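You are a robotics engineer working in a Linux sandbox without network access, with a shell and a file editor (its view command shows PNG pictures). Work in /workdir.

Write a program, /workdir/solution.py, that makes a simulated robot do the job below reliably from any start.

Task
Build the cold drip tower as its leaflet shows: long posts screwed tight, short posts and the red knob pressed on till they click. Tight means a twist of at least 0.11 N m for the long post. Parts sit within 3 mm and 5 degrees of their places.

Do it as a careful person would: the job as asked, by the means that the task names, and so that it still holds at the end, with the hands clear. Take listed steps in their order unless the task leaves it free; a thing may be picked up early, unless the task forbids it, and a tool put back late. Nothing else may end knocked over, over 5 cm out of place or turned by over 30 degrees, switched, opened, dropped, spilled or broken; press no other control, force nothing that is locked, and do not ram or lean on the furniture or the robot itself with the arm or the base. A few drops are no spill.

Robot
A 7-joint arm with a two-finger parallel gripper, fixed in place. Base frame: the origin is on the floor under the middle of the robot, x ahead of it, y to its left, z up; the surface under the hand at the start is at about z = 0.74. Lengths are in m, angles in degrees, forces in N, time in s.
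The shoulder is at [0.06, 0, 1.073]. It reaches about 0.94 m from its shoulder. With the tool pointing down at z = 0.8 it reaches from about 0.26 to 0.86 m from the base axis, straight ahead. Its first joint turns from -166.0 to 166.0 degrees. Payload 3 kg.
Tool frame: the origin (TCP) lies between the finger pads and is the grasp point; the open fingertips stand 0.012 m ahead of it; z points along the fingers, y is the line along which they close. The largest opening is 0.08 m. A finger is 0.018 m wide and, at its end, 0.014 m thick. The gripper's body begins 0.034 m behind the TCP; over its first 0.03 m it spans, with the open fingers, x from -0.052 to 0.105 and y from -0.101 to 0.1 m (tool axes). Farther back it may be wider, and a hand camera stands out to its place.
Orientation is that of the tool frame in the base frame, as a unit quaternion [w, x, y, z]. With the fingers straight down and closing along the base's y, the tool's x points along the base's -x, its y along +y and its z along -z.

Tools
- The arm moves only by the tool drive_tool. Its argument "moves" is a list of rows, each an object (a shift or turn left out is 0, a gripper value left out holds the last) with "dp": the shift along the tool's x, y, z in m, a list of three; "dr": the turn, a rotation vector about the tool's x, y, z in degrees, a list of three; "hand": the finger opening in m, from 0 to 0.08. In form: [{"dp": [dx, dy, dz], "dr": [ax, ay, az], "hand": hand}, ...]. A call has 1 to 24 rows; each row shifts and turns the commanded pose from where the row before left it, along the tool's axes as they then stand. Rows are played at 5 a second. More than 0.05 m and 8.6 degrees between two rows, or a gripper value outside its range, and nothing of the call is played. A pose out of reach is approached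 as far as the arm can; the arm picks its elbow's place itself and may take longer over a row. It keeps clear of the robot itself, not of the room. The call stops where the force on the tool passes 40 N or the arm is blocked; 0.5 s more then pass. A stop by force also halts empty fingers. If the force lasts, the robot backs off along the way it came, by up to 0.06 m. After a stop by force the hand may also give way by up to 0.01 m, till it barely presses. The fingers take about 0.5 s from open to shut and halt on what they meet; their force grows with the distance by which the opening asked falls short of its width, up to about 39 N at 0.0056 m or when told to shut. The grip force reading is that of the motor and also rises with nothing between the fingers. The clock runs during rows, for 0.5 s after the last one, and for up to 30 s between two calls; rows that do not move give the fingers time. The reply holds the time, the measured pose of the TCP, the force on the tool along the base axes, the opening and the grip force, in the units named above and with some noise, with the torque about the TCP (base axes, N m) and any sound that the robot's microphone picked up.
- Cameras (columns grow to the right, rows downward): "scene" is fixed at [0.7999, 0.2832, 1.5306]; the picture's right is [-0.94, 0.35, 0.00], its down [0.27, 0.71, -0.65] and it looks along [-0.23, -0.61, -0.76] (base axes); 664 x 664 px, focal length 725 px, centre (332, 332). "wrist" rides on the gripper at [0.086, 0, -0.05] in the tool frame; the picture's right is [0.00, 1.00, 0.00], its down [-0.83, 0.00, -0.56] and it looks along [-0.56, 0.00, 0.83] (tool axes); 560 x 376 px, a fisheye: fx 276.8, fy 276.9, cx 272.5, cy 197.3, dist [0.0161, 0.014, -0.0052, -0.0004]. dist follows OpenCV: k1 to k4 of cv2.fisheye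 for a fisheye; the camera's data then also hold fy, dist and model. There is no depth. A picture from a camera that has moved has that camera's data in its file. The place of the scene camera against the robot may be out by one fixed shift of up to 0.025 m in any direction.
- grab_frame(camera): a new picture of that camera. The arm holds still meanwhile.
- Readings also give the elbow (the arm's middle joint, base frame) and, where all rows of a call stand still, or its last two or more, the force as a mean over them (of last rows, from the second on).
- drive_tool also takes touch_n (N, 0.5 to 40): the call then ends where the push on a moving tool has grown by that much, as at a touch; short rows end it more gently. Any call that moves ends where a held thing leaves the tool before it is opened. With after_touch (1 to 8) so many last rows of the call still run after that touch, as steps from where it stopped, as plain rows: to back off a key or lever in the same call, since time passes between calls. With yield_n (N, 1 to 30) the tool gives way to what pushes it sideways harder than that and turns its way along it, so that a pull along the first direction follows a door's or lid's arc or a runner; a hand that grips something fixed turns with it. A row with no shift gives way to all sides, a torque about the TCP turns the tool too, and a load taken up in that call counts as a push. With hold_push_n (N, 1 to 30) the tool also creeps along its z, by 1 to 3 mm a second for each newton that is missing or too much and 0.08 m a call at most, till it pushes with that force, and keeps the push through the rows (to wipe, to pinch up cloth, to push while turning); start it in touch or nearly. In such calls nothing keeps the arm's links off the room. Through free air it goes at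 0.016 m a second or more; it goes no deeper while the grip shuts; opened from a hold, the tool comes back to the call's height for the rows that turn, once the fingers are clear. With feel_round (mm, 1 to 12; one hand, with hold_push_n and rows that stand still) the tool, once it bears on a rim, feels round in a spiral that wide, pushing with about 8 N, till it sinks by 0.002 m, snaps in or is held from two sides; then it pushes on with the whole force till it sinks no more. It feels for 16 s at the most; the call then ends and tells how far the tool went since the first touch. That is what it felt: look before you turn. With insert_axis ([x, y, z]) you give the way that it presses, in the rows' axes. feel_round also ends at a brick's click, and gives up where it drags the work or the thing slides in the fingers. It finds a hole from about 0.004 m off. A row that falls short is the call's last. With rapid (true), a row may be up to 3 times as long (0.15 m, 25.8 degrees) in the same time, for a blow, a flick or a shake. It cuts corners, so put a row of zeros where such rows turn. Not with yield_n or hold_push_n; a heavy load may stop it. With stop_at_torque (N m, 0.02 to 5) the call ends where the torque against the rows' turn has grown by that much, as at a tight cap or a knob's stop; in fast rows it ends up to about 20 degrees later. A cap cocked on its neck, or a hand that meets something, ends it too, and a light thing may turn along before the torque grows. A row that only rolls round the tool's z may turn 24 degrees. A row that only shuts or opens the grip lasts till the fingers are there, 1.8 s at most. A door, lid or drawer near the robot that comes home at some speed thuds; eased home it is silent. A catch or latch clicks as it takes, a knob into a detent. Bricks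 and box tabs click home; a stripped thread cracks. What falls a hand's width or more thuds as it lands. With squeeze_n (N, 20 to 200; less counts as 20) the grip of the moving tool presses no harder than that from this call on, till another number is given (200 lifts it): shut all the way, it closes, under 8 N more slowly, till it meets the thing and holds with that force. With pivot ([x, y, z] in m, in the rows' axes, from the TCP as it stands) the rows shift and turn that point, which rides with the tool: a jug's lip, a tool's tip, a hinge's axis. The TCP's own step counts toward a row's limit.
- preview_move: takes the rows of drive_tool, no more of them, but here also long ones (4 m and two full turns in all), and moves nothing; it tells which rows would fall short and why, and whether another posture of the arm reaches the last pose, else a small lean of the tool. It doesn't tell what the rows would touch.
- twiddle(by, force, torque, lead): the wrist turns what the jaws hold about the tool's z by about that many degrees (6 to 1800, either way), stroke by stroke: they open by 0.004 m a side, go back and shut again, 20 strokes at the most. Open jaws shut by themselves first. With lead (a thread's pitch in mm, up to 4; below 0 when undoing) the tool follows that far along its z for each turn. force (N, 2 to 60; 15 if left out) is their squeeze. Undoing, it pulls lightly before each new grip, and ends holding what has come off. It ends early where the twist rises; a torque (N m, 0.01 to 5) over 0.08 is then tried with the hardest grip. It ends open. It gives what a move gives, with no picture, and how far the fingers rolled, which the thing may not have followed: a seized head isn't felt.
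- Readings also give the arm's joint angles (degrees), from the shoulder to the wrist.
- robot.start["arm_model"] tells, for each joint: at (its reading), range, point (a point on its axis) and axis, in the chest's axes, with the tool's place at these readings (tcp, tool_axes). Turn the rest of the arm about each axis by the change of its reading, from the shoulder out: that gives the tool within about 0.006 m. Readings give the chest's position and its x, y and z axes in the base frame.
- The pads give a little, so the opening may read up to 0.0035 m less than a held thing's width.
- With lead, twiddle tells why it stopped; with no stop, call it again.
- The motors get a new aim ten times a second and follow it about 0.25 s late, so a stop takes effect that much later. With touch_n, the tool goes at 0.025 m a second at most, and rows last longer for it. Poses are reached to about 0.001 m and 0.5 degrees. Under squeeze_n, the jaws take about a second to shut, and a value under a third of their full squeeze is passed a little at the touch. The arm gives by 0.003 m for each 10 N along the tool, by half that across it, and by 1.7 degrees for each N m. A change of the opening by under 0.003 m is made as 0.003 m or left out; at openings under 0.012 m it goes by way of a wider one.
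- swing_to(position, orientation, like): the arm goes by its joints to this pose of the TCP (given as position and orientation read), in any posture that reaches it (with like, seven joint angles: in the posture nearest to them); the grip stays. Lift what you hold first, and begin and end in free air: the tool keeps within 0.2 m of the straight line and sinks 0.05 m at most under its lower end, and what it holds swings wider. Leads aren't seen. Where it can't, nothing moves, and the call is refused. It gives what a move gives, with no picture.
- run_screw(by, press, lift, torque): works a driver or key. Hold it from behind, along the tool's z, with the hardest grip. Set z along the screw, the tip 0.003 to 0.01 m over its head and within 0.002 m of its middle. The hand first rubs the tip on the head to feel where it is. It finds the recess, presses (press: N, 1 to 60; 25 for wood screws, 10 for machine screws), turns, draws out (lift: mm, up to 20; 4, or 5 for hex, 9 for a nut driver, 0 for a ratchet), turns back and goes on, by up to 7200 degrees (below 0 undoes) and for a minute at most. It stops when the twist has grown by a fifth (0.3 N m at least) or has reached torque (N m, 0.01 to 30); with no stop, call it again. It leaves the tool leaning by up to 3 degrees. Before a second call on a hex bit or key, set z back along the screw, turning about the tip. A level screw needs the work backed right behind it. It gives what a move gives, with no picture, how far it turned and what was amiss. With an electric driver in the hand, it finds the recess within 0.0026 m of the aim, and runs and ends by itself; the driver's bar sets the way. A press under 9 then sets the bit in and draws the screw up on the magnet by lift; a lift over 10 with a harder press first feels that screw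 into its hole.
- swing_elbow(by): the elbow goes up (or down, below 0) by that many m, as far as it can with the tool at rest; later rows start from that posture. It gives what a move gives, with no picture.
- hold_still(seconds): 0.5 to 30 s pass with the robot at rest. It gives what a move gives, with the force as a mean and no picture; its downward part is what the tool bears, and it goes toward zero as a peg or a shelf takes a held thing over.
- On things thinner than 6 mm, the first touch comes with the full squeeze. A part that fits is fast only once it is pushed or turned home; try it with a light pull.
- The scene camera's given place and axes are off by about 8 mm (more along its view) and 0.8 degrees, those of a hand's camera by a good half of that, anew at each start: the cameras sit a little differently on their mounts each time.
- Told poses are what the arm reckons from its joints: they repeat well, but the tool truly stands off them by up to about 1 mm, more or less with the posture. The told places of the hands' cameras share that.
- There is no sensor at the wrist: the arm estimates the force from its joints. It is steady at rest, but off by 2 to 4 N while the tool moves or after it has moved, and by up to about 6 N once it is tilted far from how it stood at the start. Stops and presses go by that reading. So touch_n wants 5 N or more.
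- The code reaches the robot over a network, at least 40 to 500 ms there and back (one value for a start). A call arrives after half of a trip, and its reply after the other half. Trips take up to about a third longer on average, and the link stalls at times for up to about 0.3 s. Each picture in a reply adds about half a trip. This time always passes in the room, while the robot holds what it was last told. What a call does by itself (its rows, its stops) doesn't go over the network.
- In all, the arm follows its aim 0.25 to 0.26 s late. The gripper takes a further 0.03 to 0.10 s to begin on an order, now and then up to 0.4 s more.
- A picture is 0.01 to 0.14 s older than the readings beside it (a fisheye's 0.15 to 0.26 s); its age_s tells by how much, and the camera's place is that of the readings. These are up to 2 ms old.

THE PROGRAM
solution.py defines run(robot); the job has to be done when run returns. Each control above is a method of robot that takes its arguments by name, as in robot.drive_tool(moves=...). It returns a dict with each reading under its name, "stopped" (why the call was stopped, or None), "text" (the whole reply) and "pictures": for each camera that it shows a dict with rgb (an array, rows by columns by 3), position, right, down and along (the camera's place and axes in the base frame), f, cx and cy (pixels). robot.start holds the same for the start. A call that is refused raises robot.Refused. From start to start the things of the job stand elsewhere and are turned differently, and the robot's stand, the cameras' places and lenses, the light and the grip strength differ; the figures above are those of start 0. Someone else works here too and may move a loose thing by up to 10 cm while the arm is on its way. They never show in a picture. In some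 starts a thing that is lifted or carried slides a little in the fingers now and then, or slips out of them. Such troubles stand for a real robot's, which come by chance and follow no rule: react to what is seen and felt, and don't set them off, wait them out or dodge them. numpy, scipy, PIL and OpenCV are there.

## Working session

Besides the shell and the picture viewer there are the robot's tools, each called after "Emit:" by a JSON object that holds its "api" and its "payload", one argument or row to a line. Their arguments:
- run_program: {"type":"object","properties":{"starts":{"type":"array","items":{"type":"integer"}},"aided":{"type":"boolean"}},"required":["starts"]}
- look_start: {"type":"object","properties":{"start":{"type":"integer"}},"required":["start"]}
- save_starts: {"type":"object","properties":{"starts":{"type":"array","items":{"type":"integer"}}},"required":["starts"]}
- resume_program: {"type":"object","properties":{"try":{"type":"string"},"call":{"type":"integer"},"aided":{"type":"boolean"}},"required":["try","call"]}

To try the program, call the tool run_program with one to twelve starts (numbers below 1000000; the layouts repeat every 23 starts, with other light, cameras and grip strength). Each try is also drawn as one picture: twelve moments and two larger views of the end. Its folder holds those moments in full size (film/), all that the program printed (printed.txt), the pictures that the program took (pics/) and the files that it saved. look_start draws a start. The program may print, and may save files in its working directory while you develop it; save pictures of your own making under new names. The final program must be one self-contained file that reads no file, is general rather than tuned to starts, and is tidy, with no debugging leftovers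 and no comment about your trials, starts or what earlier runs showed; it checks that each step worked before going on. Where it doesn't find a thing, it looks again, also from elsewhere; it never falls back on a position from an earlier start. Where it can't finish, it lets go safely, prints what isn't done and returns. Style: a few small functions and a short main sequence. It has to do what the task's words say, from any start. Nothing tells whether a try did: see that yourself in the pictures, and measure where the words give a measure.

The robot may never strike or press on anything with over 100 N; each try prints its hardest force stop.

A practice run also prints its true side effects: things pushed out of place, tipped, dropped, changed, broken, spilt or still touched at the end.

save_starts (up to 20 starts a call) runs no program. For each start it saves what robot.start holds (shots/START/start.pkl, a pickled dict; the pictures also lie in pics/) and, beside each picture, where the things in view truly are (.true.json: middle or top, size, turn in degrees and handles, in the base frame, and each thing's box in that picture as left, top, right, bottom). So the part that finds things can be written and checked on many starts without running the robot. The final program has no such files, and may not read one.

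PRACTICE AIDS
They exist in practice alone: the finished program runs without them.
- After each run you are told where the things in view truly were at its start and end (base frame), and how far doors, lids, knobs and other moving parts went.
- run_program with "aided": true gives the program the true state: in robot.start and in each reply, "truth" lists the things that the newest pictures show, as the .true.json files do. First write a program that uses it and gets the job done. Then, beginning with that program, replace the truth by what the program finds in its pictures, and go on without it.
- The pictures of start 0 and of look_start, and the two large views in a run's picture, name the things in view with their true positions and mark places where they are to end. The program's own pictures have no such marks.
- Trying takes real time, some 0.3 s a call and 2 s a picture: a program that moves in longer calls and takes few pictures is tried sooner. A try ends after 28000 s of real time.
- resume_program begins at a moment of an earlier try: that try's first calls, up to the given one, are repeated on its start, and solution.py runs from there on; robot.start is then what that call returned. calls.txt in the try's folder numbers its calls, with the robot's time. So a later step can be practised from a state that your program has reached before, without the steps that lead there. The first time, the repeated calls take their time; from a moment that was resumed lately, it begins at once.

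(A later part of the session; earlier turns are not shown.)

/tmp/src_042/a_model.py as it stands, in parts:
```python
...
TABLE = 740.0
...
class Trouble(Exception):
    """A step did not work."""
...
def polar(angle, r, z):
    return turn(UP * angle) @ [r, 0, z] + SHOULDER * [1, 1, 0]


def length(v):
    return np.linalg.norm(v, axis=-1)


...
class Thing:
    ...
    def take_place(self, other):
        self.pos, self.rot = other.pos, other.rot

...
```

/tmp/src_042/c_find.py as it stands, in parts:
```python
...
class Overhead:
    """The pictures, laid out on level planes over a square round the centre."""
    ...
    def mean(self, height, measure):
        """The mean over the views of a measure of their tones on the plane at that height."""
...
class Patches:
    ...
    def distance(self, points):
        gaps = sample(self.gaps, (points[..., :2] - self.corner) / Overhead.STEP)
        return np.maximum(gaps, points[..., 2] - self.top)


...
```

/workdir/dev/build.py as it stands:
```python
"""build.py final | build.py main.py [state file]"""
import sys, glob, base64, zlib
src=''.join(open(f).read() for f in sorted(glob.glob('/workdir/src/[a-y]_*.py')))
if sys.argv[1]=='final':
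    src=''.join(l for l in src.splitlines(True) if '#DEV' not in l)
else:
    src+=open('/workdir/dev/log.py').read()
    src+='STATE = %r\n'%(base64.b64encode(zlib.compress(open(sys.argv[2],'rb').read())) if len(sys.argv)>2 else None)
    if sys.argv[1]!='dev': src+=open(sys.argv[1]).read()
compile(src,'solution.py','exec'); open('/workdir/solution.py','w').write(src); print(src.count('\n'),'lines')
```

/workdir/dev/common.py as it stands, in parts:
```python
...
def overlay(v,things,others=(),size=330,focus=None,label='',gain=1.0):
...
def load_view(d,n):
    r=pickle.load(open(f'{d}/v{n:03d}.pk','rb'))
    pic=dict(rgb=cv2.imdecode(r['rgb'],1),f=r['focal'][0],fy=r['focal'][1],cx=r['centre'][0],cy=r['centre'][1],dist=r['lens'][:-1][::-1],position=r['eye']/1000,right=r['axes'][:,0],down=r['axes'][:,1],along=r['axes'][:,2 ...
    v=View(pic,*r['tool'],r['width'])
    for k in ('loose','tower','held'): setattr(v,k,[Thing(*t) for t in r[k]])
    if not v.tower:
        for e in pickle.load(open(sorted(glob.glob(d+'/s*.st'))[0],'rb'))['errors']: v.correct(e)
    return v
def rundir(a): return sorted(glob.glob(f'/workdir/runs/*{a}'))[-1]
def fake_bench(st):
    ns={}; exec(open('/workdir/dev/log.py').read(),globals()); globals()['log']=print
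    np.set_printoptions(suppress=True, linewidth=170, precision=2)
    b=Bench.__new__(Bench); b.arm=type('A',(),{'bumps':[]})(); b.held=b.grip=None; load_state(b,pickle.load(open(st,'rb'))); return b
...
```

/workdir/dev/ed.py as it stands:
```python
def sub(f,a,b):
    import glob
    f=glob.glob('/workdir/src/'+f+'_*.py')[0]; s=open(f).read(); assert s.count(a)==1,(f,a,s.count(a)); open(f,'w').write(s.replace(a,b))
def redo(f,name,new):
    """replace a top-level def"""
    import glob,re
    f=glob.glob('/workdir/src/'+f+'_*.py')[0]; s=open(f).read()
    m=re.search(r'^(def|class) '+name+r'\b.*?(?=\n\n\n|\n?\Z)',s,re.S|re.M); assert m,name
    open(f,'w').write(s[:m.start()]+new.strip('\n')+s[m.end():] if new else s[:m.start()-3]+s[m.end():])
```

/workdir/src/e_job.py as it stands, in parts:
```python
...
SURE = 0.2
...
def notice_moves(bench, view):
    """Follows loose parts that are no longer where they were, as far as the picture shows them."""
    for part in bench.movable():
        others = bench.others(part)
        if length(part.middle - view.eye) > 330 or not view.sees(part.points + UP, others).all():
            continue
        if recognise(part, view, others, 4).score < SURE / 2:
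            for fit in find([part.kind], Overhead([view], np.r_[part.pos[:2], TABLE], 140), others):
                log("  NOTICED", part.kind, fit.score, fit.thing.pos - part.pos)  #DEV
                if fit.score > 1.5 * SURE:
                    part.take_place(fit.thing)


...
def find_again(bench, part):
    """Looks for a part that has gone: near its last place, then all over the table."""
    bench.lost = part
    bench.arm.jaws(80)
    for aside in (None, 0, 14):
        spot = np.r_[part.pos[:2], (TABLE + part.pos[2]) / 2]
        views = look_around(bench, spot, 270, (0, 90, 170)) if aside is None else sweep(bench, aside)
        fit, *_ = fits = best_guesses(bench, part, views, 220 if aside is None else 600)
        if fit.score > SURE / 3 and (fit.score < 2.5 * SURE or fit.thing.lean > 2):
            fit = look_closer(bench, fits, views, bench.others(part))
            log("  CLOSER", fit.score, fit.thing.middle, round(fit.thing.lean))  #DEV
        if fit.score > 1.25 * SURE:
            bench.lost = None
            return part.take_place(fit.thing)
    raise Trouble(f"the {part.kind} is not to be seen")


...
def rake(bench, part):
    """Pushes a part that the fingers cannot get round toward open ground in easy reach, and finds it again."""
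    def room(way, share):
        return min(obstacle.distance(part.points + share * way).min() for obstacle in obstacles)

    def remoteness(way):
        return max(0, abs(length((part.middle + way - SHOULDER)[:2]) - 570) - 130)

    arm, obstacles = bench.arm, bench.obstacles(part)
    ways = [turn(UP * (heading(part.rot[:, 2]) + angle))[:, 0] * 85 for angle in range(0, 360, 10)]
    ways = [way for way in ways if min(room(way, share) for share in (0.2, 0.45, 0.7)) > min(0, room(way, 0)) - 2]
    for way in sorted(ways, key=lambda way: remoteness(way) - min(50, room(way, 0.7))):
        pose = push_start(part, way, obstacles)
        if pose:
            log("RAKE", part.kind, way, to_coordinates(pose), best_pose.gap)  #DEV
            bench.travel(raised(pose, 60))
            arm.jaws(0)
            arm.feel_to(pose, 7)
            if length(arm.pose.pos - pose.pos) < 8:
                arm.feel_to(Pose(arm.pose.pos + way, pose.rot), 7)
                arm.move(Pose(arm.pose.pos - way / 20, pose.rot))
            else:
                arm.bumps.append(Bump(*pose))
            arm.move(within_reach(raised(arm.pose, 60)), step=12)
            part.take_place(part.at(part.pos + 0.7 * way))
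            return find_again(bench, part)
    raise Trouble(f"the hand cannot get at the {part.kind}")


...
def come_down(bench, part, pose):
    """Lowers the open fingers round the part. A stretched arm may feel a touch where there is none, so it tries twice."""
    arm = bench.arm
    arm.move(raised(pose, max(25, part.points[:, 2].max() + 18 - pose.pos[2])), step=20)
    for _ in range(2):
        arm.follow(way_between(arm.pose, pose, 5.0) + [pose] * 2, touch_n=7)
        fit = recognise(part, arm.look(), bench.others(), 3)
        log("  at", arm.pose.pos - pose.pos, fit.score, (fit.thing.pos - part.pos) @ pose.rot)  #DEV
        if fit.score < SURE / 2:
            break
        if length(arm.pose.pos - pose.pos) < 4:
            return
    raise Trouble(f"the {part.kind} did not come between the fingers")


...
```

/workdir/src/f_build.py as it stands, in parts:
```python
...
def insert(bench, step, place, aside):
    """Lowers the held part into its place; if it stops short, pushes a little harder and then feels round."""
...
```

```bash
cd /workdir && awk '/STATE call [0-9]+ spreader/,0' runs/049_start426/log.txt | cut -c1-200 | head -60; grep -n "CLEAR\|NOTICED\|ROOM" runs/049_start426/log.txt; cat dev/vv.py
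```

```text
== STATE call 235 spreader real 673
take spreader [ 44.3 875.8 759.5 190.4 -39.5   6.7] 36.29
    #238 t754 swing {'by': 0.3} [686.6 611.7 818.6] F [-0.4, 1.5, 2.0] w 12.6  
    #240 t756 drive {'moves': 2} [686.8 611.6 819.8] F [0.0, 0.8, 1.6] w 76.6  
    view 69
  seen 0.1 [-1.  -2.4 -0. ]
  NOTICED spreader 0.35 [-61.2 117.4  -0. ]
  TROUBLE the hand cannot get at the spreader
    #242 t769 drive {'moves': 2} [686.8 611.6 819.8] F [0.0, 0.7, 1.6] w 79.5  
== STATE call 243 spreader real 696
  TROUBLE the hand cannot get at the spreader
    #244 t783 drive {'moves': 2} [686.8 611.7 889.7] F [0.6, 0.8, 1.4] w 79.5  
== STATE call 245 spreader real 713
  TROUBLE the hand cannot get at the spreader
    #246 t797 drive {'moves': 2} [686.8 611.6 960.3] F [-0.8, 2.9, 1.0] w 79.5  
== STATE call 247 spreader real 730
  TROUBLE the hand cannot get at the spreader
    #248 t812 drive {'moves': 2} [ 686.   611.6 1030.5] F [0.9, 1.7, 1.4] w 79.5  
== STATE call 249 spreader real 746
  TROUBLE the hand cannot get at the spreader
    #250 t826 drive {'moves': 2} [ 685.9  612.  1101.2] F [0.5, 1.3, 0.9] w 79.5  
== STATE call 251 spreader real 763
  TROUBLE the hand cannot get at the spreader
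    #252 t839 drive {'moves': 2} [ 685.8  611.7 1124.6] F [0.7, 2.2, 1.8] w 79.5  
== STATE call 253 spreader real 780
  TROUBLE the hand cannot get at the spreader
    #254 t853 drive {'moves': 2} [ 685.8  611.7 1124.6] F [0.5, 2.0, 1.8] w 79.5  
== STATE call 255 spreader real 797
== STATE call 255 end real 797
18:CLEAR spreader
19:ROOM for spreader
277:  NOTICED spreader 0.35 [-61.2 117.4  -0. ]
"""vv.py cols size run:view[r] ..."""
from common import *
tiles=[]
for a in sys.argv[3:]:
    r,ns=a.split(':')
    for n in ns.split(','):
        v=load_view(rundir(r),int(n.rstrip('r'))); T=v.loose+v.tower+v.held
        tiles.append(overlay(v,[] if 'r' in n else v.loose+v.held,T,int(sys.argv[2]),label=r[-7:]+' '+n))
sheet(tiles,int(sys.argv[1]))
```

View /workdir/runs/049_start426/film.png

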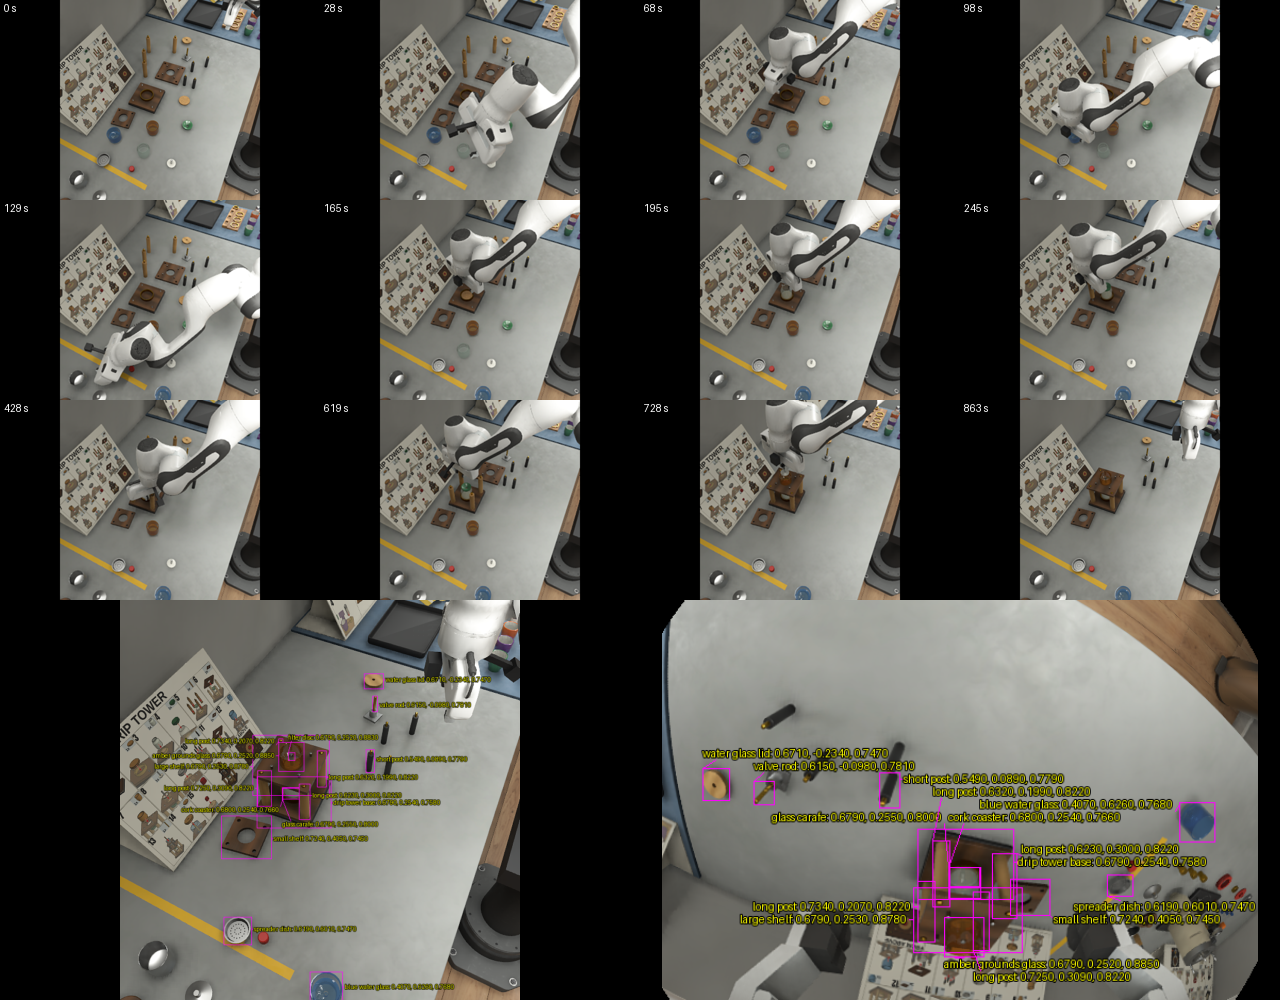

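```bash
cd /workdir && sed -n 14,62p runs/049_start426/log.txt | cut -c1-170; sed -n 1,287p src/c_find.py
```

```text
    view 10
    view 11
camera [-0.8 -1.3  1.  -0.1  0.1 -0.1  1.8]
== STATE call 28 coaster real 86
CLEAR spreader
ROOM for spreader
take blue glass [ 38.4 816.  788.   45.6  -8.5   8.5] 28.95
    #31 t93 drive {'moves': 2} [699.3 507.  848.2] F [-0.5, 1.3, 0.0] w 80.0  
    view 12
  seen 0.43 [-0.3 -0.5  0. ]
    #34 t98 drive {'moves': 8, 'touch_n': 7} [698.9 507.1 787.2] F [0.2, 1.5, 1.1] w 80.0  
    view 13
  at [-0.1  0.4 -0.8] 0.28 [-0.6 -0.1  0.1]
    #36 t100 drive {'moves': 2} [698.9 507.1 787.4] F [0.5, 1.6, 1.0] w 58.2  
    view 14
  shut 0.28 [-0.4  0.4 -0. ]
  spot room 65.22
bring [ 61.1 715.2 787.3  52.8  -6.9   9.8] 28.53
    view 15
  grip 0.52 0.52 0.52 [ 0.1 -0.3  0.7]
    #42 t112 drive {'moves': 11, 'touch_n': 6.0} [406.2 627.5 787.3] F [0.6, 0.9, 1.0] w 58.2  stopped in row 10: the force on the tool changed by as much as was asked; t
  down [0.4 1.1 0.7]
    #43 t113 drive {'moves': 2} [405.6 626.2 787.2] F [0.5, 0.4, 0.6] w 70.2  
    view 16
  set 0.42 [0.4 1.2 0. ]
take spreader [ 44.3 875.6 759.5 143.  -33.8 -22.8] 8.47
    #49 t125 drive {'moves': 2} [687.2 611.2 820.1] F [-0.3, 2.4, 0.9] w 76.3  
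    view 17
  seen 0.53 [0.1 0.2 0. ]
    #52 t129 drive {'moves': 7, 'touch_n': 7} [686.9 611.2 759.4] F [0.6, 1.0, 1.5] w 76.3  
    view 18
  at [ 0.1 -0.5 -0.1] 0.06 [1.5 2.2 1.2]
  TROUBLE the spreader did not come between the fingers
    #54 t130 drive {'moves': 2} [687.  611.2 759.5] F [0.7, 1.0, 1.6] w 80.0  
take coaster [ 22.3 483.4 755.8 120.    0.   -0. ] 19.48
    #58 t143 drive {'moves': 2} [507.6 183.1 816.5] F [0.5, -0.1, 0.1] w 76.0  
    view 19
  seen 0.65 [ 0.4  0.6 -0. ]
    #61 t147 drive {'moves': 8, 'touch_n': 7} [507.8 183.6 755.9] F [0.3, 0.8, 0.2] w 76.0  
    view 20
  at [ 0.1 -0.4  0.1] 0.53 [-0.6 -0.  -0. ]
    #63 t149 drive {'moves': 2} [507.8 183.6 756. ] F [0.4, 0.9, 0.3] w 52.8  
    view 21
  shut 0.53 [-0.5  0.7 -0. ]
bring [ 22.2 668.9 778.   49.    0.2  -0.2] 52.97
    view 22
  grip 0.36 0.36 0.36 [-0.4 -0.1 -0.1]
  tower 0.49 [0.3 0.4] 0.02
    #69 t160 drive {'moves': 15, 'touch_n': 6} [680.7 253.4 788.2] F [0.1, 0.8, 0.6] w 52.8  stopped in row 9: the force on the tool changed by as much as was asked; the 


# ---------------------------------------------------------------- finding the parts

# Colours against the table's, as logarithms: the ranges of red over green, blue over green, and green.
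WALNUT = (0.10, 0.28), (-0.24, -0.06), (-0.85, -0.05)
BEECH = (0.15, 0.26), (-0.38, -0.24), (-0.60, 0.05)
PALE = (0.14, 0.25), (-0.36, -0.23), (-0.15, 0.40)
BRASS = (0.10, 0.25), (-0.75, -0.24), (-0.70, 0.30)
AMBER = (0.22, 0.45), (-0.45, -0.22), (-0.75, -0.30)
GREEN = (-0.50, -0.14), (-0.30, -0.08), (-0.45, 0.20)
BLUE = (-0.35, -0.12), (0.13, 0.38), (-0.60, 0.00)
RED = (0.55, 1.30), (-0.15, 0.15), (-1.20, -0.20)
BLACK = (-0.05, 0.05), (-0.04, 0.07), (-1.50, -0.60)
WHITE = (-0.03, 0.04), (-0.04, 0.06), (0.22, 0.80)
STEEL = (-0.03, 0.03), (0.0, 0.07), (-0.70, 0.80)
GREY = (-0.03, 0.04), (-0.04, 0.04), (-0.35, 0.30)
TAPE = (0.10, 0.24), (-0.90, -0.40), (-0.05, 0.45)
CLEAR = (-0.10, -0.045), (-0.05, 0.0), (-0.15, 0.25)

# How each kind shows: how many there are, the colour, the heights and radii between which it lies, a clear rim.
Look = namedtuple("Look", "count colour heights inner outer rim")
LOOKS = {
    "base": Look(1, WALNUT, [15], 42, 62, Ring(33, 36)),
    "large shelf": Look(1, WALNUT, [8], 26, 62, Ring(23, 8)),
    "small shelf": Look(1, WALNUT, [8], 24, 42, Ring(21, 8)),
    "long post": Look(4, BEECH, [15, 56, 95], 0, 8, None),
    "short post": Look(4, BLACK, [8, 36, 56], 0, 5, None),
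    "rod": Look(1, BRASS, [42, 56, 68], 0, 2, None),
    "knob": Look(1, RED, [8], 0, 8, None),
    "amber glass": Look(1, AMBER, [36], 0, 22, Ring(27, 56)),
    "blue glass": Look(1, BLUE, [36], 0, 24, Ring(29, 56)),
    "collar": Look(1, GREEN, [15], 6, 20, Ring(23, 15)),
    "lid": Look(1, PALE, [15], 8, 26, Ring(29, 15)),
    "coaster": Look(1, PALE, [8], 0, 25, Ring(27, 8)),
    "filter": Look(1, WHITE, [4], 8, 16, Ring(18, 4)),
    "spreader": Look(1, STEEL, [15], 0, 24, Ring(26.5, 15)),
    "carafe": Look(1, CLEAR, [36], 0, 22, Ring(20, 60)),
    "stand": Look(0, STEEL, [4], 12, 18, None),
    "brass tip": Look(0, BRASS, [1, 5], 0, 2, None),
}
ROD_FOOT = 6.0
# The kinds that can topple, and how far they then lean.
TOPPLED = {"long post": [90], "short post": [90], "rod": [90], "knob": [90], "amber glass": [76, 90],
           "blue glass": [61, 90], "carafe": [90], "filter": [111]}


def likeness(tones, colour):
    """How well the tones agree with a colour, from 0 to 1."""
    red, green, blue = np.moveaxis(tones, -1, 0)
    off = sum(((value - np.clip(value, *span)) / width) ** 2 for value, span, width
              in zip((red - green, blue - green, green), colour, (0.03, 0.03, 0.1)))
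    return 1 / (1 + off * off)


class Overhead:
    """The pictures, laid out on level planes over a square round the centre."""
    STEP = 2.5
    X, Y = np.meshgrid(*[np.arange(-28, 29) * STEP] * 2)

    def __init__(self, views, centre, reach):
        span = np.arange(-reach, reach + 1, self.STEP)
        self.grid = np.dstack(np.meshgrid(span + centre[0], span + centre[1], centre[2])).astype(np.float32)
        self.views, self.layers = views, {}

    def mean(self, height, measure):
        """The mean over the views of a measure of their tones on the plane at that height."""
        if height not in self.layers:
            self.layers[height] = [self.lay_out(view, self.grid + np.float32(UP * height)) for view in self.views]
        total, weights = 0, 0.15
        for layer in self.layers[height]:
            tones, weight = layer[..., :3].astype(np.float32), layer[..., 3:].astype(np.float32)
            total, weights = total + np.atleast_3d(measure(tones)) * weight, weights + weight
        return total / weights

    @staticmethod
    def lay_out(view, points):
        uv = view.project(points)
        weight = sample(view.open_area, uv) * np.minimum(1, (330 / length(points - view.eye)) ** 4)
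        return np.dstack([sample(view.tone, uv), weight]).astype(np.float16)

    @staticmethod
    def peaks(score):
        tops = score * (score >= cv2.dilate(score, np.ones((13, 13))))
        return np.unravel_index(np.argsort(-tops, axis=None)[:30], score.shape)

    def standing(self, kind):
        """Upright things of that kind at the places that look most like it, the best first."""
        look, x, y = LOOKS[kind], self.X, self.Y
        r = np.hypot(x, y) + 1e-6
        disc = (r >= look.inner) & (r <= look.outer + 1)
        colour = np.mean([self.mean(z, lambda tones: likeness(tones, look.colour)) for z in look.heights], 0)
        around = abs(r - look.outer - 9) < 3
        score = cv2.filter2D(colour, -1, disc / disc.sum() - (0 if look.rim else around / around.sum()))
        if look.rim:
            ring = np.exp(-((r - look.rim.r) / 2) ** 2)
            flow = self.mean(look.rim.z, lambda tones: edge_flow(tones, 0.012))
            score *= sum(cv2.filter2D(flow[..., i], -1, ring * k / r ** 2 / ring.sum())
                         for i, k in enumerate((x * x - y * y, 2 * x * y))) + 0.05
        return [Thing(kind, p + UP * ROD_FOOT * (kind == "rod")) for p in self.grid[self.peaks(score)]]

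    def lying(self, kind, lean):
        """The same for toppled things, each either way round."""
        shape = Thing(kind, np.zeros(3), turn([0, lean, 0]))
        shape = shape.at(-shape.middle)
        height = -shape.bottom
        colour = self.mean(height, lambda tones: likeness(tones, LOOKS[kind].colour))
        scores = []
        for yaw in range(0, 180, 6):
            gaps = shape.distance(np.dstack([self.X, self.Y, 0 * self.X]) @ turn(UP * yaw))
            inside, around = gaps < 0, abs(gaps - 7) < 3
            scores.append(cv2.filter2D(colour, -1, inside / inside.sum() - 0.5 * around / around.sum()))
        best = self.peaks(np.max(scores, 0))
        return [shape.nudged(np.r_[p + UP * height, 0, 0, yaw + flip])
                for p, yaw in zip(self.grid[best], 6 * np.argmax(scores, 0)[best]) for flip in (0, 180)]


def colour_match(thing, views, others):
    """How well the pictures show the thing's colour where it should be, from 0 to 1."""
    look = LOOKS[thing.kind]
    steps = np.arange(40)
    r = np.sqrt(np.linspace(look.inner ** 2, look.outer ** 2, 40))
    heights = np.minimum(np.resize(look.heights, 40), thing.height - 1)
    points, values = thing.world(np.c_[r * np.cos(2.4 * steps), r * np.sin(2.4 * steps), heights]), [[0]]
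    for view in views:
        match = likeness(sample(view.tone, view.project(points)), look.colour)
        for board in [other for other in others if look.colour is CLEAR and not other.round]:
            shows_through = board.hides(view.eye, 3 * points - 2 * view.eye, 0)
            match[shows_through] = match[shows_through].clip(0.35)
        values.append(match[view.sees(points, others)])
    return float(np.concatenate(values).mean())


def nearest_views(thing, views):
    views = [view for view in views if view.sees(thing.middle[None], []).any()] or views
    return sorted(views, key=lambda view: length(view.eye - thing.middle))[:5]


def examine(guess, views, others, reach=4, swing=45, trust=0.0):
    """Fits a thing that rests near the guess. The score weighs its edges and, the less the trust, its colour."""
    views, others = nearest_views(guess, views), neighbours(guess, others)
    turns = lattice(0 if guess.round and not guess.fallen else swing, 130 / max(guess.radius, guess.height / 2), 1)
    guesses = [guess.spun(angle) for angle in turns]
    fit = refine(slide(guesses, views[:3], others, lattice(reach, 1.2, *LEVEL)), views, others)
    return weigh(fit, views, others, trust)


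def weigh(fit, views, others, trust):
    """Weighs the score of the edges by the colour. Clear glass has faint edges; a post's pin tells its ends apart."""
    thing = fit.thing
    weight = min(1, trust + 1.5 * colour_match(thing, views, others)) * (1.4 if LOOKS[thing.kind].colour is CLEAR else 1)
    if thing.fallen and any(other.distance(thing.points).min() < -4 for other in others):
        weight *= 0.8
    if thing.fallen and thing.kind.endswith("post"):
        weight *= 0.8 + 0.3 * colour_match(tip_of(thing), views, others)
    return fit._replace(score=fit.score * weight)


def tip_of(thing):
    return Thing("brass tip", thing.world(UP * (thing.height - 8)), thing.rot)


def recognise(part, view, others, reach=8):
    """Fits a part that should be where it was last known to be."""
    return examine(part, [view], [other for other in others if other is not part], reach, 0.75 * reach, 0.5)


def search(kind, overhead, others, count, barred=()):
    """The best fit for a part that stands or lies on the plane, outside the barred places."""
    fits = []
    for guesses in [overhead.standing(kind)] + [overhead.lying(kind, lean) for lean in TOPPLED.get(kind, [])]:
        for guess in [g for g in guesses if all(other.distance(g.middle) > 1 for other in [*others, *barred])][:count]:
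            slender = guess.height > 8 * guess.radius
            fits.append(examine(guess, overhead.views, others, *((16, 8 if slender else 90) if guess.fallen else ())))
    return best_settled(fits, overhead.views, others)


def best_settled(fits, views, others, trust=0.0):
    fits = sorted(fits, key=lambda fit: -fit.score)[:3]
    return max((settle(fit, views, others, trust) for fit in fits), key=lambda fit: fit.score, default=NOTHING)


def fit_freely(guess, views, others, trust=0.0):
    views, others = nearest_views(guess, views), neighbours(guess, others)
    return weigh(refine(guess, views, others, (9,) * 6, (9, 9, 7, 7, 5, 4, 3, 2, 1.5)), views, others, trust)


def settle(fit, views, others, trust=0.0):
    """Lets the fit rise, lean and turn over, if that suits the pictures clearly better."""
    def merit(free):
        turned_over = 1 if free.thing.kind in ("coaster", "large shelf", "small shelf") else 0.04
        return free.score - free.thing.inverted * turned_over - 0.1 * np.clip(TABLE - 2 - free.thing.bottom, 0, 3)

    free = max((fit_freely(guess, views, others, trust) for guess in (fit.thing, fit.thing.flipped())), key=merit)
    return free if len(views) > 1 and merit(free) > merit(fit) + 0.08 else fit


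def tumbled(kind, views, others, centre):
    """Guesses for a part that may lean on anything: a swarm of poses creeps to where all pictures show its colour."""
    def coloured(points):
        colour, seen = np.moveaxis(sum(sample(m, view.project(points)) for m, view in zip(maps, views)), -1, 0)
        return (colour / (seen + 0.5)) ** 2

    def merit(points):
        taken = [points[..., 2] < TABLE - 1] + [other.distance(points) < -1 for other in others]
        return coloured(points) - 2 * np.any(taken, 0)

    maps = [np.dstack([cv2.GaussianBlur(likeness(view.tone, LOOKS[kind].colour), (0, 0), 1.5) * view.open_area,
                       view.open_area]) for view in views]
    others = [other for other in others if length(other.pos[:2] - centre[:2]) < 260]
    shape, chance = Thing(kind, np.zeros(3)), np.random.default_rng(0)
    own = chance.choice(skin(shape.solids, 3) - shape.middle, 70)
    spots = centre + chance.uniform(-1, 1, (200000, 3)) * 150
    spots = spots[np.argsort(-coloured(spots))[:20000]]
    pos, rot, best = spots[np.argsort(-merit(spots))[:int(shape.radius * 20)]], np.zeros((250, 3, 3)), np.full(250, -9.0)
    pos, rot[:] = chance.choice(pos, 250), np.eye(3)
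    for size in np.geomspace(30, 1, 170):
        new_pos = pos + chance.normal(0, size / 3, (250, 3))
        new_rot = turn(chance.normal(0, 2 * size, (250, 3))) @ rot
        score = merit(new_pos[:, None] + own @ new_rot.transpose(0, 2, 1)).mean(1)
        up = score > best
        pos[up], rot[up], best[up] = new_pos[up], new_rot[up], score[up]
    tumbled.best = np.sort(best)[::-1]  #DEV
    return [shape.at(pos[i] - rot[i] @ shape.middle, rot[i]) for i in np.argsort(-best)]


def overlap(a, b):
    return length(a.pos[:2] - b.pos[:2]) < a.solids[0].hx + b.solids[0].hx - 3


def find(kinds, overhead, known):
    """The best fits for the kinds listed (a kind may come more than once) that keep clear of the known things."""
    fits, found, wanted = [], [], list(kinds)
    for kind in dict.fromkeys(kinds):
        guesses = [g for g in overhead.standing(kind) if not any(overlap(g, k) for k in known)]
        fits += [examine(guess, overhead.views, known) for guess in guesses[:LOOKS[kind].count + 4]]
    find.fits = fits  #DEV
    for fit in sorted(fits, key=lambda f: -f.score):
        taken = known + [f.thing for f in found]
        if fit.thing.kind in wanted and not any(overlap(fit.thing, other) for other in taken):
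            wanted.remove(fit.thing.kind)
            found.append(fit)
    return found


def find_leaflet(points, views):
    """The leaning leaflet and its prop, as a fan of sheets: from the spots printed on its front, then from its edges."""
    lean, best = 30.0, np.zeros(len(points), bool)
    for yaw in azimuth(np.median(points, 0)) + np.arange(-70, 70.0):
        depth = points @ turn(UP * yaw) @ turn([0, lean, 0])[:, 0]
        on = abs(depth - np.median(depth)) < 4
        if on.sum() > best.sum():
            best, facing = on, turn(UP * yaw)
    if best.sum() < 30:
        raise Trouble("the leaflet is not to be seen")
    x, y, z = (points[best] @ facing).T
    ridge = [np.median(x + (TABLE + 265 - z) * np.tan(np.radians(lean))), np.percentile(y, [0.4, 99.6]).mean(), TABLE + 265]
    front = Thing("leaflet front", facing @ ridge, facing @ turn([0, lean - 90, 0]))
    front = slide([front.spun(angle) for angle in range(-2, 3)], views, [], lattice(18, 0.5, facing[:, 1]))
    front = refine(front, views, [], (1, 2, 0.01, 0.01, 0.01, 0.5)).thing
    return [Thing("leaflet", front.pos, front.rot @ turn([0, 90 - lean + angle, 0]), [box(15, 212, -306, 0, 14)])
            for angle in (lean, 18, 6)]


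class Patches:
    """Marked patches of the table, taken as solid up to a height."""

    def __init__(self, overhead, marked, height):
        marked = cv2.morphologyEx(marked.astype(np.uint8), cv2.MORPH_OPEN, np.ones((5, 5)))
        self.gaps = cv2.distanceTransform(1 - marked, cv2.DIST_L2, 5) * overhead.STEP
        self.corner, self.top = overhead.grid[0, 0, :2], TABLE + height

    def distance(self, points):
        gaps = sample(self.gaps, (points[..., :2] - self.corner) / Overhead.STEP)
        return np.maximum(gaps, points[..., 2] - self.top)


def find_clutter(overhead, things):
    """Apart from the known things: where the table is not seen to be free, where it is taped, and what is tall on it."""
    def bare(tones):
        return likeness(tones, GREY) * np.exp(-cv2.blur(length(edge_flow(tones, 0.02)), (7, 7)) / 0.25)

    gaps = np.min([thing.distance(overhead.grid + UP * 20) for thing in things], 0)
    low, high, seen, tape = (overhead.mean(z, measure)[..., 0] for z, measure in (
        (4, bare), (56, bare), (56, np.ones_like), (4, lambda tones: cv2.blur(likeness(tones, TAPE), (15, 15)))))
    return (Patches(overhead, (gaps > 30) & (tape < 0.1) & (low < 0.25), 300), Patches(overhead, tape > 0.2, 20),
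            Patches(overhead, (gaps > 55) & (seen > 0.4) & (tape < 0.1) & (np.maximum(high, low) < 0.15 * seen), 65))
```

```bash
cd /workdir && python - <<'E'
import sys; sys.path.insert(0,'dev')
from ed import *
sub('e','''                if fit.score > 1.5 * SURE:
                    part.take_place(fit.thing)
''','''                plausible = length(fit.thing.pos - part.pos) < 115 and bench.cover.distance(fit.thing.middle) > 0
                if plausible and fit.score > 1.5 * SURE:
                    part.take_place(fit.thing)
''')
sub('e','''            return find_again(bench, part)
    raise Trouble(f"the hand cannot get at the {part.kind}")''','''            return find_again(bench, part)
    bench.lost = part
    raise Trouble(f"the hand cannot get at the {part.kind}")''')
sub('e','''    raise Trouble(f"the {part.kind} did not come between the fingers")''','''    bench.lost = part
    raise Trouble(f"the {part.kind} did not come between the fingers")''')
E
cd dev && cat > cov.py <<'E'
from common import *
d=rundir(sys.argv[1]); b=fake_bench(sorted(glob.glob(d+'/s*.st'))[0]); vs=[load_view(d,i) for i in range(9)]
o=Overhead(vs,polar(b.middle,600,TABLE),620); im=np.clip(np.exp(o.mean(8,lambda t:t))*150,0,255).astype('u1')[...,::-1].copy()
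for p,c in ((b.cover,(0,0,255)),(b.fixed[-1],(255,0,0))):
    cv2.drawContours(im,cv2.findContours((p.gaps==0).astype('u1'),1,2)[0],-1,c,1)
print(b.cover.distance(np.array([626,728,747.])))
v=load_view(d,int(sys.argv[2])); a=overlay(v,[],[],740)
cv2.imwrite('/tmp/a.jpg',np.hstack([im[::-1],a[:497]]))
E
python cov.py 049_start426 69
```

```text
0.0
```

View /tmp/a.jpg

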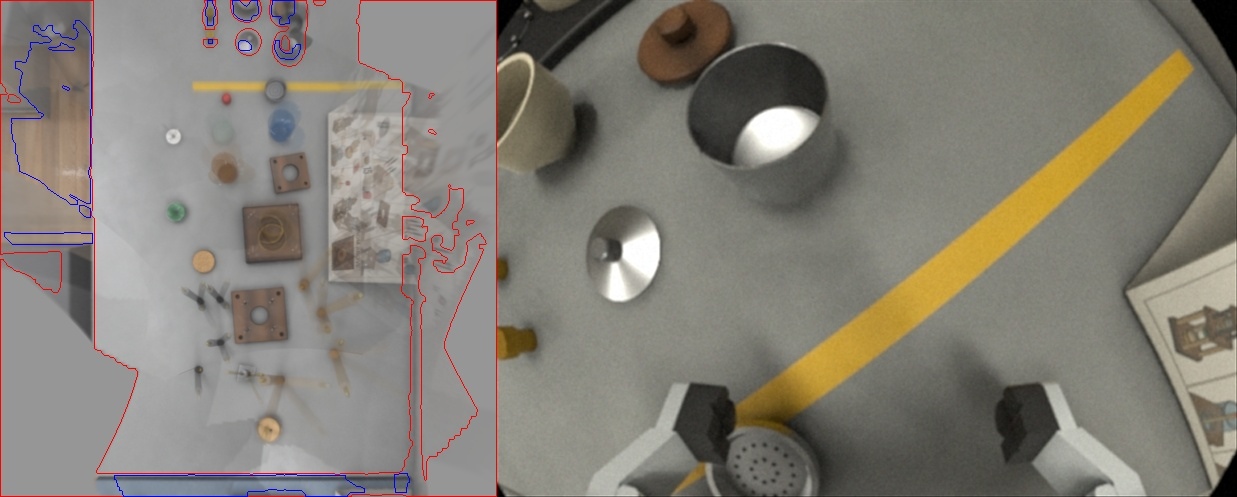

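```bash
cd /workdir && python dev/build.py dev runs/049_start426/s235.st; grep -B14 -A12 "did not stay" runs/049_start427/log.txt | cut -c1-210
```

```text
1893 lines
    #246 t664 swing {'by': 0.3} [676.8 168.3 894.7] F [0.7, 0.9, -1.3] w 79.9  
    view 71
    view 72
    view 73
  placed 0.03 [ 0.1 -0.2 -0. ] 0.46
    #253 t675 drive {'moves': 2} [672.6 169.5 895.3] F [2.0, 0.5, -0.9] w 79.9  
    view 74
    view 75
    view 76
  AGAIN long post [(0, 0.61, array([781., 183., 752.]), 90)]
    view 77
    view 78
    view 79
  CLOSER 0.56 [780.5 183.  751.9] 90
  TROUBLE the long post did not stay in its place
    #267 t707 drive {'moves': 2} [772.8 187.  843.1] F [0.7, -0.4, -1.7] w 79.9  
== STATE call 268 long post real 643
take long post [ 13.3 748.1 761.8 -63.9 -18.   -8.7] 4.32
    #270 t714 drive {'moves': 2} [788.4 171.5 822.6] F [1.8, -0.1, -1.1] w 35.6  
    view 80
  seen 0.5 [-0.1  0.3  0. ]
    #273 t717 drive {'moves': 7, 'touch_n': 7} [788.4 171.7 762.4] F [0.1, -1.1, -0.6] w 35.6  
    view 81
  at [ 0.2 -0.2  0.6] 0.48 [-0.2  0.2  0.1]
    #275 t718 drive {'moves': 2} [788.3 171.7 762.3] F [0.0, -1.2, -0.7] w 20.1  
    view 82
  shut 0.44 [-0.3  0.9  0.2]
```

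Emit:
{"api": "resume_program", "payload": {
  "try": "049_start426",
  "call": 235
}}

```text
start 426: the program ran to its end; ended at 1255 s after 258 calls; force stops 0; side effects: none; picture: runs/050_start426/film.png
truly, at the start (base frame, m): drip tower base middle [0.68, 0.253, 0.758], turned 4.0 degrees; cork coaster middle [0.508, 0.184, 0.744], turned 56.0 degrees; glass carafe middle [0.556, 0.507, 0.77], turned 132.0 degrees; carafe collar middle [0.441, 0.307, 0.748], turned -117.0 degrees; large shelf middle [0.648, 0.049, 0.75], turned 95.0 degrees; amber grounds glass middle [0.569, 0.402, 0.768], turned -74.0 degrees; filter disc middle [0.433, 0.496, 0.761], turned -78.0 degrees; spreader dish middle [0.687, 0.611, 0.747], turned -43.0 degrees; small shelf middle [0.724, 0.405, 0.745], turned -80.0 degrees; blue water glass middle [0.699, 0.506, 0.768], turned 79.0 degrees; valve rod middle [0.615, -0.098, 0.781], turned -101.0 degrees; water glass lid middle [0.671, -0.234, 0.747], turned -165.0 degrees; long post middle [0.76, 0.127, 0.799], turned 115.0 degrees; long post middle [0.803, 0.055, 0.799], turned 106.0 degrees; long post middle [0.835, -0.049, 0.799], turned 93.0 degrees; long post middle [0.7, -0.114, 0.799], turned 61.0 degrees
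truly, at the end (base frame, m): drip tower base middle [0.679, 0.254, 0.758], turned 5.0 degrees; cork coaster middle [0.68, 0.254, 0.766], turned -14.0 degrees; glass carafe middle [0.679, 0.255, 0.8], turned 113.0 degrees; large shelf middle [0.679, 0.253, 0.878], turned 95.0 degrees; amber grounds glass middle [0.678, 0.252, 0.885], turned -83.0 degrees; spreader dish middle [0.679, 0.252, 0.915], turned -22.0 degrees; small shelf middle [0.679, 0.252, 0.946], turned 5.0 degrees; blue water glass middle [0.678, 0.253, 0.963], turned 83.0 degrees; water glass lid middle [0.678, 0.253, 0.992], turned -147.0 degrees; long post middle [0.623, 0.3, 0.822], turned 142.0 degrees; long post middle [0.725, 0.309, 0.822], turned 120.0 degrees; long post middle [0.632, 0.199, 0.822], turned 111.0 degrees; long post middle [0.734, 0.207, 0.822], turned 84.0 degrees; short post middle [0.649, 0.217, 0.916], turned 84.0 degrees; short post middle [0.709, 0.289, 0.916], turned 124.0 degrees; short post middle [0.643, 0.283, 0.916], turned -137.0 degrees
The tower is built.
```

```bash
cd /workdir; grep -B46 "did not stay" runs/049_start427/log.txt | head -33 | cut -c1-250; grep -B8 -A8 "did not come" runs/049_start423/log.txt | cut -c1-140; grep -c "TOP PRESS\|FELT" runs/049*/log.txt runs/050*/log.txt
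```

```text
  seen 0.56 [1.1 3.1 0. ]
    #224 t605 drive {'moves': 10, 'touch_n': 7} [390.6 281.5 836.8] F [2.4, 0.3, -1.2] w 43.6  
    view 67
  at [-0.   0.6 -0.2] 0.54 [ 1.   0.2 -0. ]
    #226 t606 drive {'moves': 2} [390.6 281.5 836.8] F [2.4, 0.6, -1.2] w 21.8  
    view 68
  shut 0.48 [ 0.4  0.3 -0. ]
bring [ 15.4 639.4 858.8  39.4   0.2   0.4] 20.15
    view 69
  SLID 0.36 0.37 0.49 [-0.2  0.1  2.2]
  tower 0.55 [-1.  -0.4] -0.07
    #233 t618 drive {'moves': 14, 'touch_n': 6} [676.5 169.5 869.8] F [2.4, 0.2, 0.3] w 21.8  stopped in row 6: the force on the tool changed by as much as was asked; the commanded pose now lies on the row's line, as far along as the tool got
  down [ 0.6 -0.6 13.3]
    #234 t620 drive {'moves': 11, 'touch_n': 8} [676.3 169.8 869.8] F [1.1, -0.2, -0.5] w 21.8  stopped in row 4: the force on the tool changed by as much as was asked; the commanded pose now lies on the row's line, as far along as the tool got
  down [ 0.4 -0.3 13.3]
  FELT
    #235 t626 drive {'moves': 5, 'hold_push_n': 8, 'feel_round': 3} [678.6 165.7 858.5] F [1.4, -1.3, -0.6] w 21.8  stopped in row 5: it sank and bears again, or is held from two sides; the commanded pose is now the measured one
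  down [ 3.  -5.3  2. ]
    #236 t646 twidd {'by': 1440, 'force': 15, 'torque': 0.16, 'lead': 1.0} [676.9 167.9 856.7] F [1.6, 0.1, -0.8] w 0.0 THUD the grip shut on nothing
  rolled 170.0
    #237 t648 twidd {'by': 1440, 'force': 15, 'torque': 0.16, 'lead': 1.0} [676.9 167.9 856.7] F [1.5, -0.1, -0.9] w 0.0  the jaws are shut, and hold nothing
  rolled 0.0
    #238 t650 twidd {'by': 1440, 'force': 15, 'torque': 0.16, 'lead': 1.0} [676.9 167.9 856.7] F [1.5, 0.0, -0.9] w 0.0  the jaws are shut, and hold nothing
  rolled 0.0
    #239 t652 twidd {'by': 1440, 'force': 15, 'torque': 0.16, 'lead': 1.0} [676.9 167.9 856.7] F [1.8, 0.0, -1.0] w 0.0  the jaws are shut, and hold nothing
  rolled 0.0
    #240 t654 drive {'moves': 2} [676.9 167.9 856.7] F [1.7, 0.0, -0.9] w 34.0  
    view 70
  tower 0.59 [0.1 0.3] 0.0
  placed 0.04 [-0.2 -0.2 -0. ] 0.2
  DOUBT
    #244 t658 drive {'moves': 2} [676.7 167.8 916.8] F [2.6, -0.2, -1.2] w 79.9  
    #246 t664 swing {'by': 0.3} [676.8 168.3 894.7] F [0.7, 0.9, -1.3] w 79.9  
== STATE call 27 coaster real 88
take coaster [ -6.5 388.1 755.8  45.   -0.    0. ] 18.69
    #30 t88 drive {'moves': 2} [445.9 -44.2 816. ] F [-0.8, -1.2, 0.6] w 75.9  
    view 12
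  seen 0.66 [ 0.6 -0.1 -0. ]
    #33 t92 drive {'moves': 8, 'touch_n': 7} [446.7 -44.8 756.1] F [-1.4, 0.2, 1.4] w 75.9  
    view 13
  at [ 0.6 -0.4  0.3] 0.05 [-2.8 -1.4 -0. ]
  TROUBLE the coaster did not come between the fingers
    #35 t93 drive {'moves': 2} [446.7 -44.7 756.1] F [-1.3, 0.3, 1.3] w 80.1  
== STATE call 36 coaster real 101
take coaster [ -6.6 388.7 755.8  45.    0.   -0. ] 18.46
    #38 t99 drive {'moves': 2} [447.1 -44.5 816.6] F [-0.5, -0.6, 0.6] w 75.9  
    view 14
  seen 0.03 [7.3 5.5 0. ]
  NOTICED coaster 0.73 [57.2 41.5  0. ]
take coaster [ -0.4 443.3 755.8 -15.3 -11.6  -3.1] 7.38
runs/049_start423/log.txt:1
runs/049_start424/log.txt:0
runs/049_start425/log.txt:0
runs/049_start426/log.txt:0
runs/049_start427/log.txt:1
runs/049_start428/log.txt:1
runs/050_start426/log.txt:0
```

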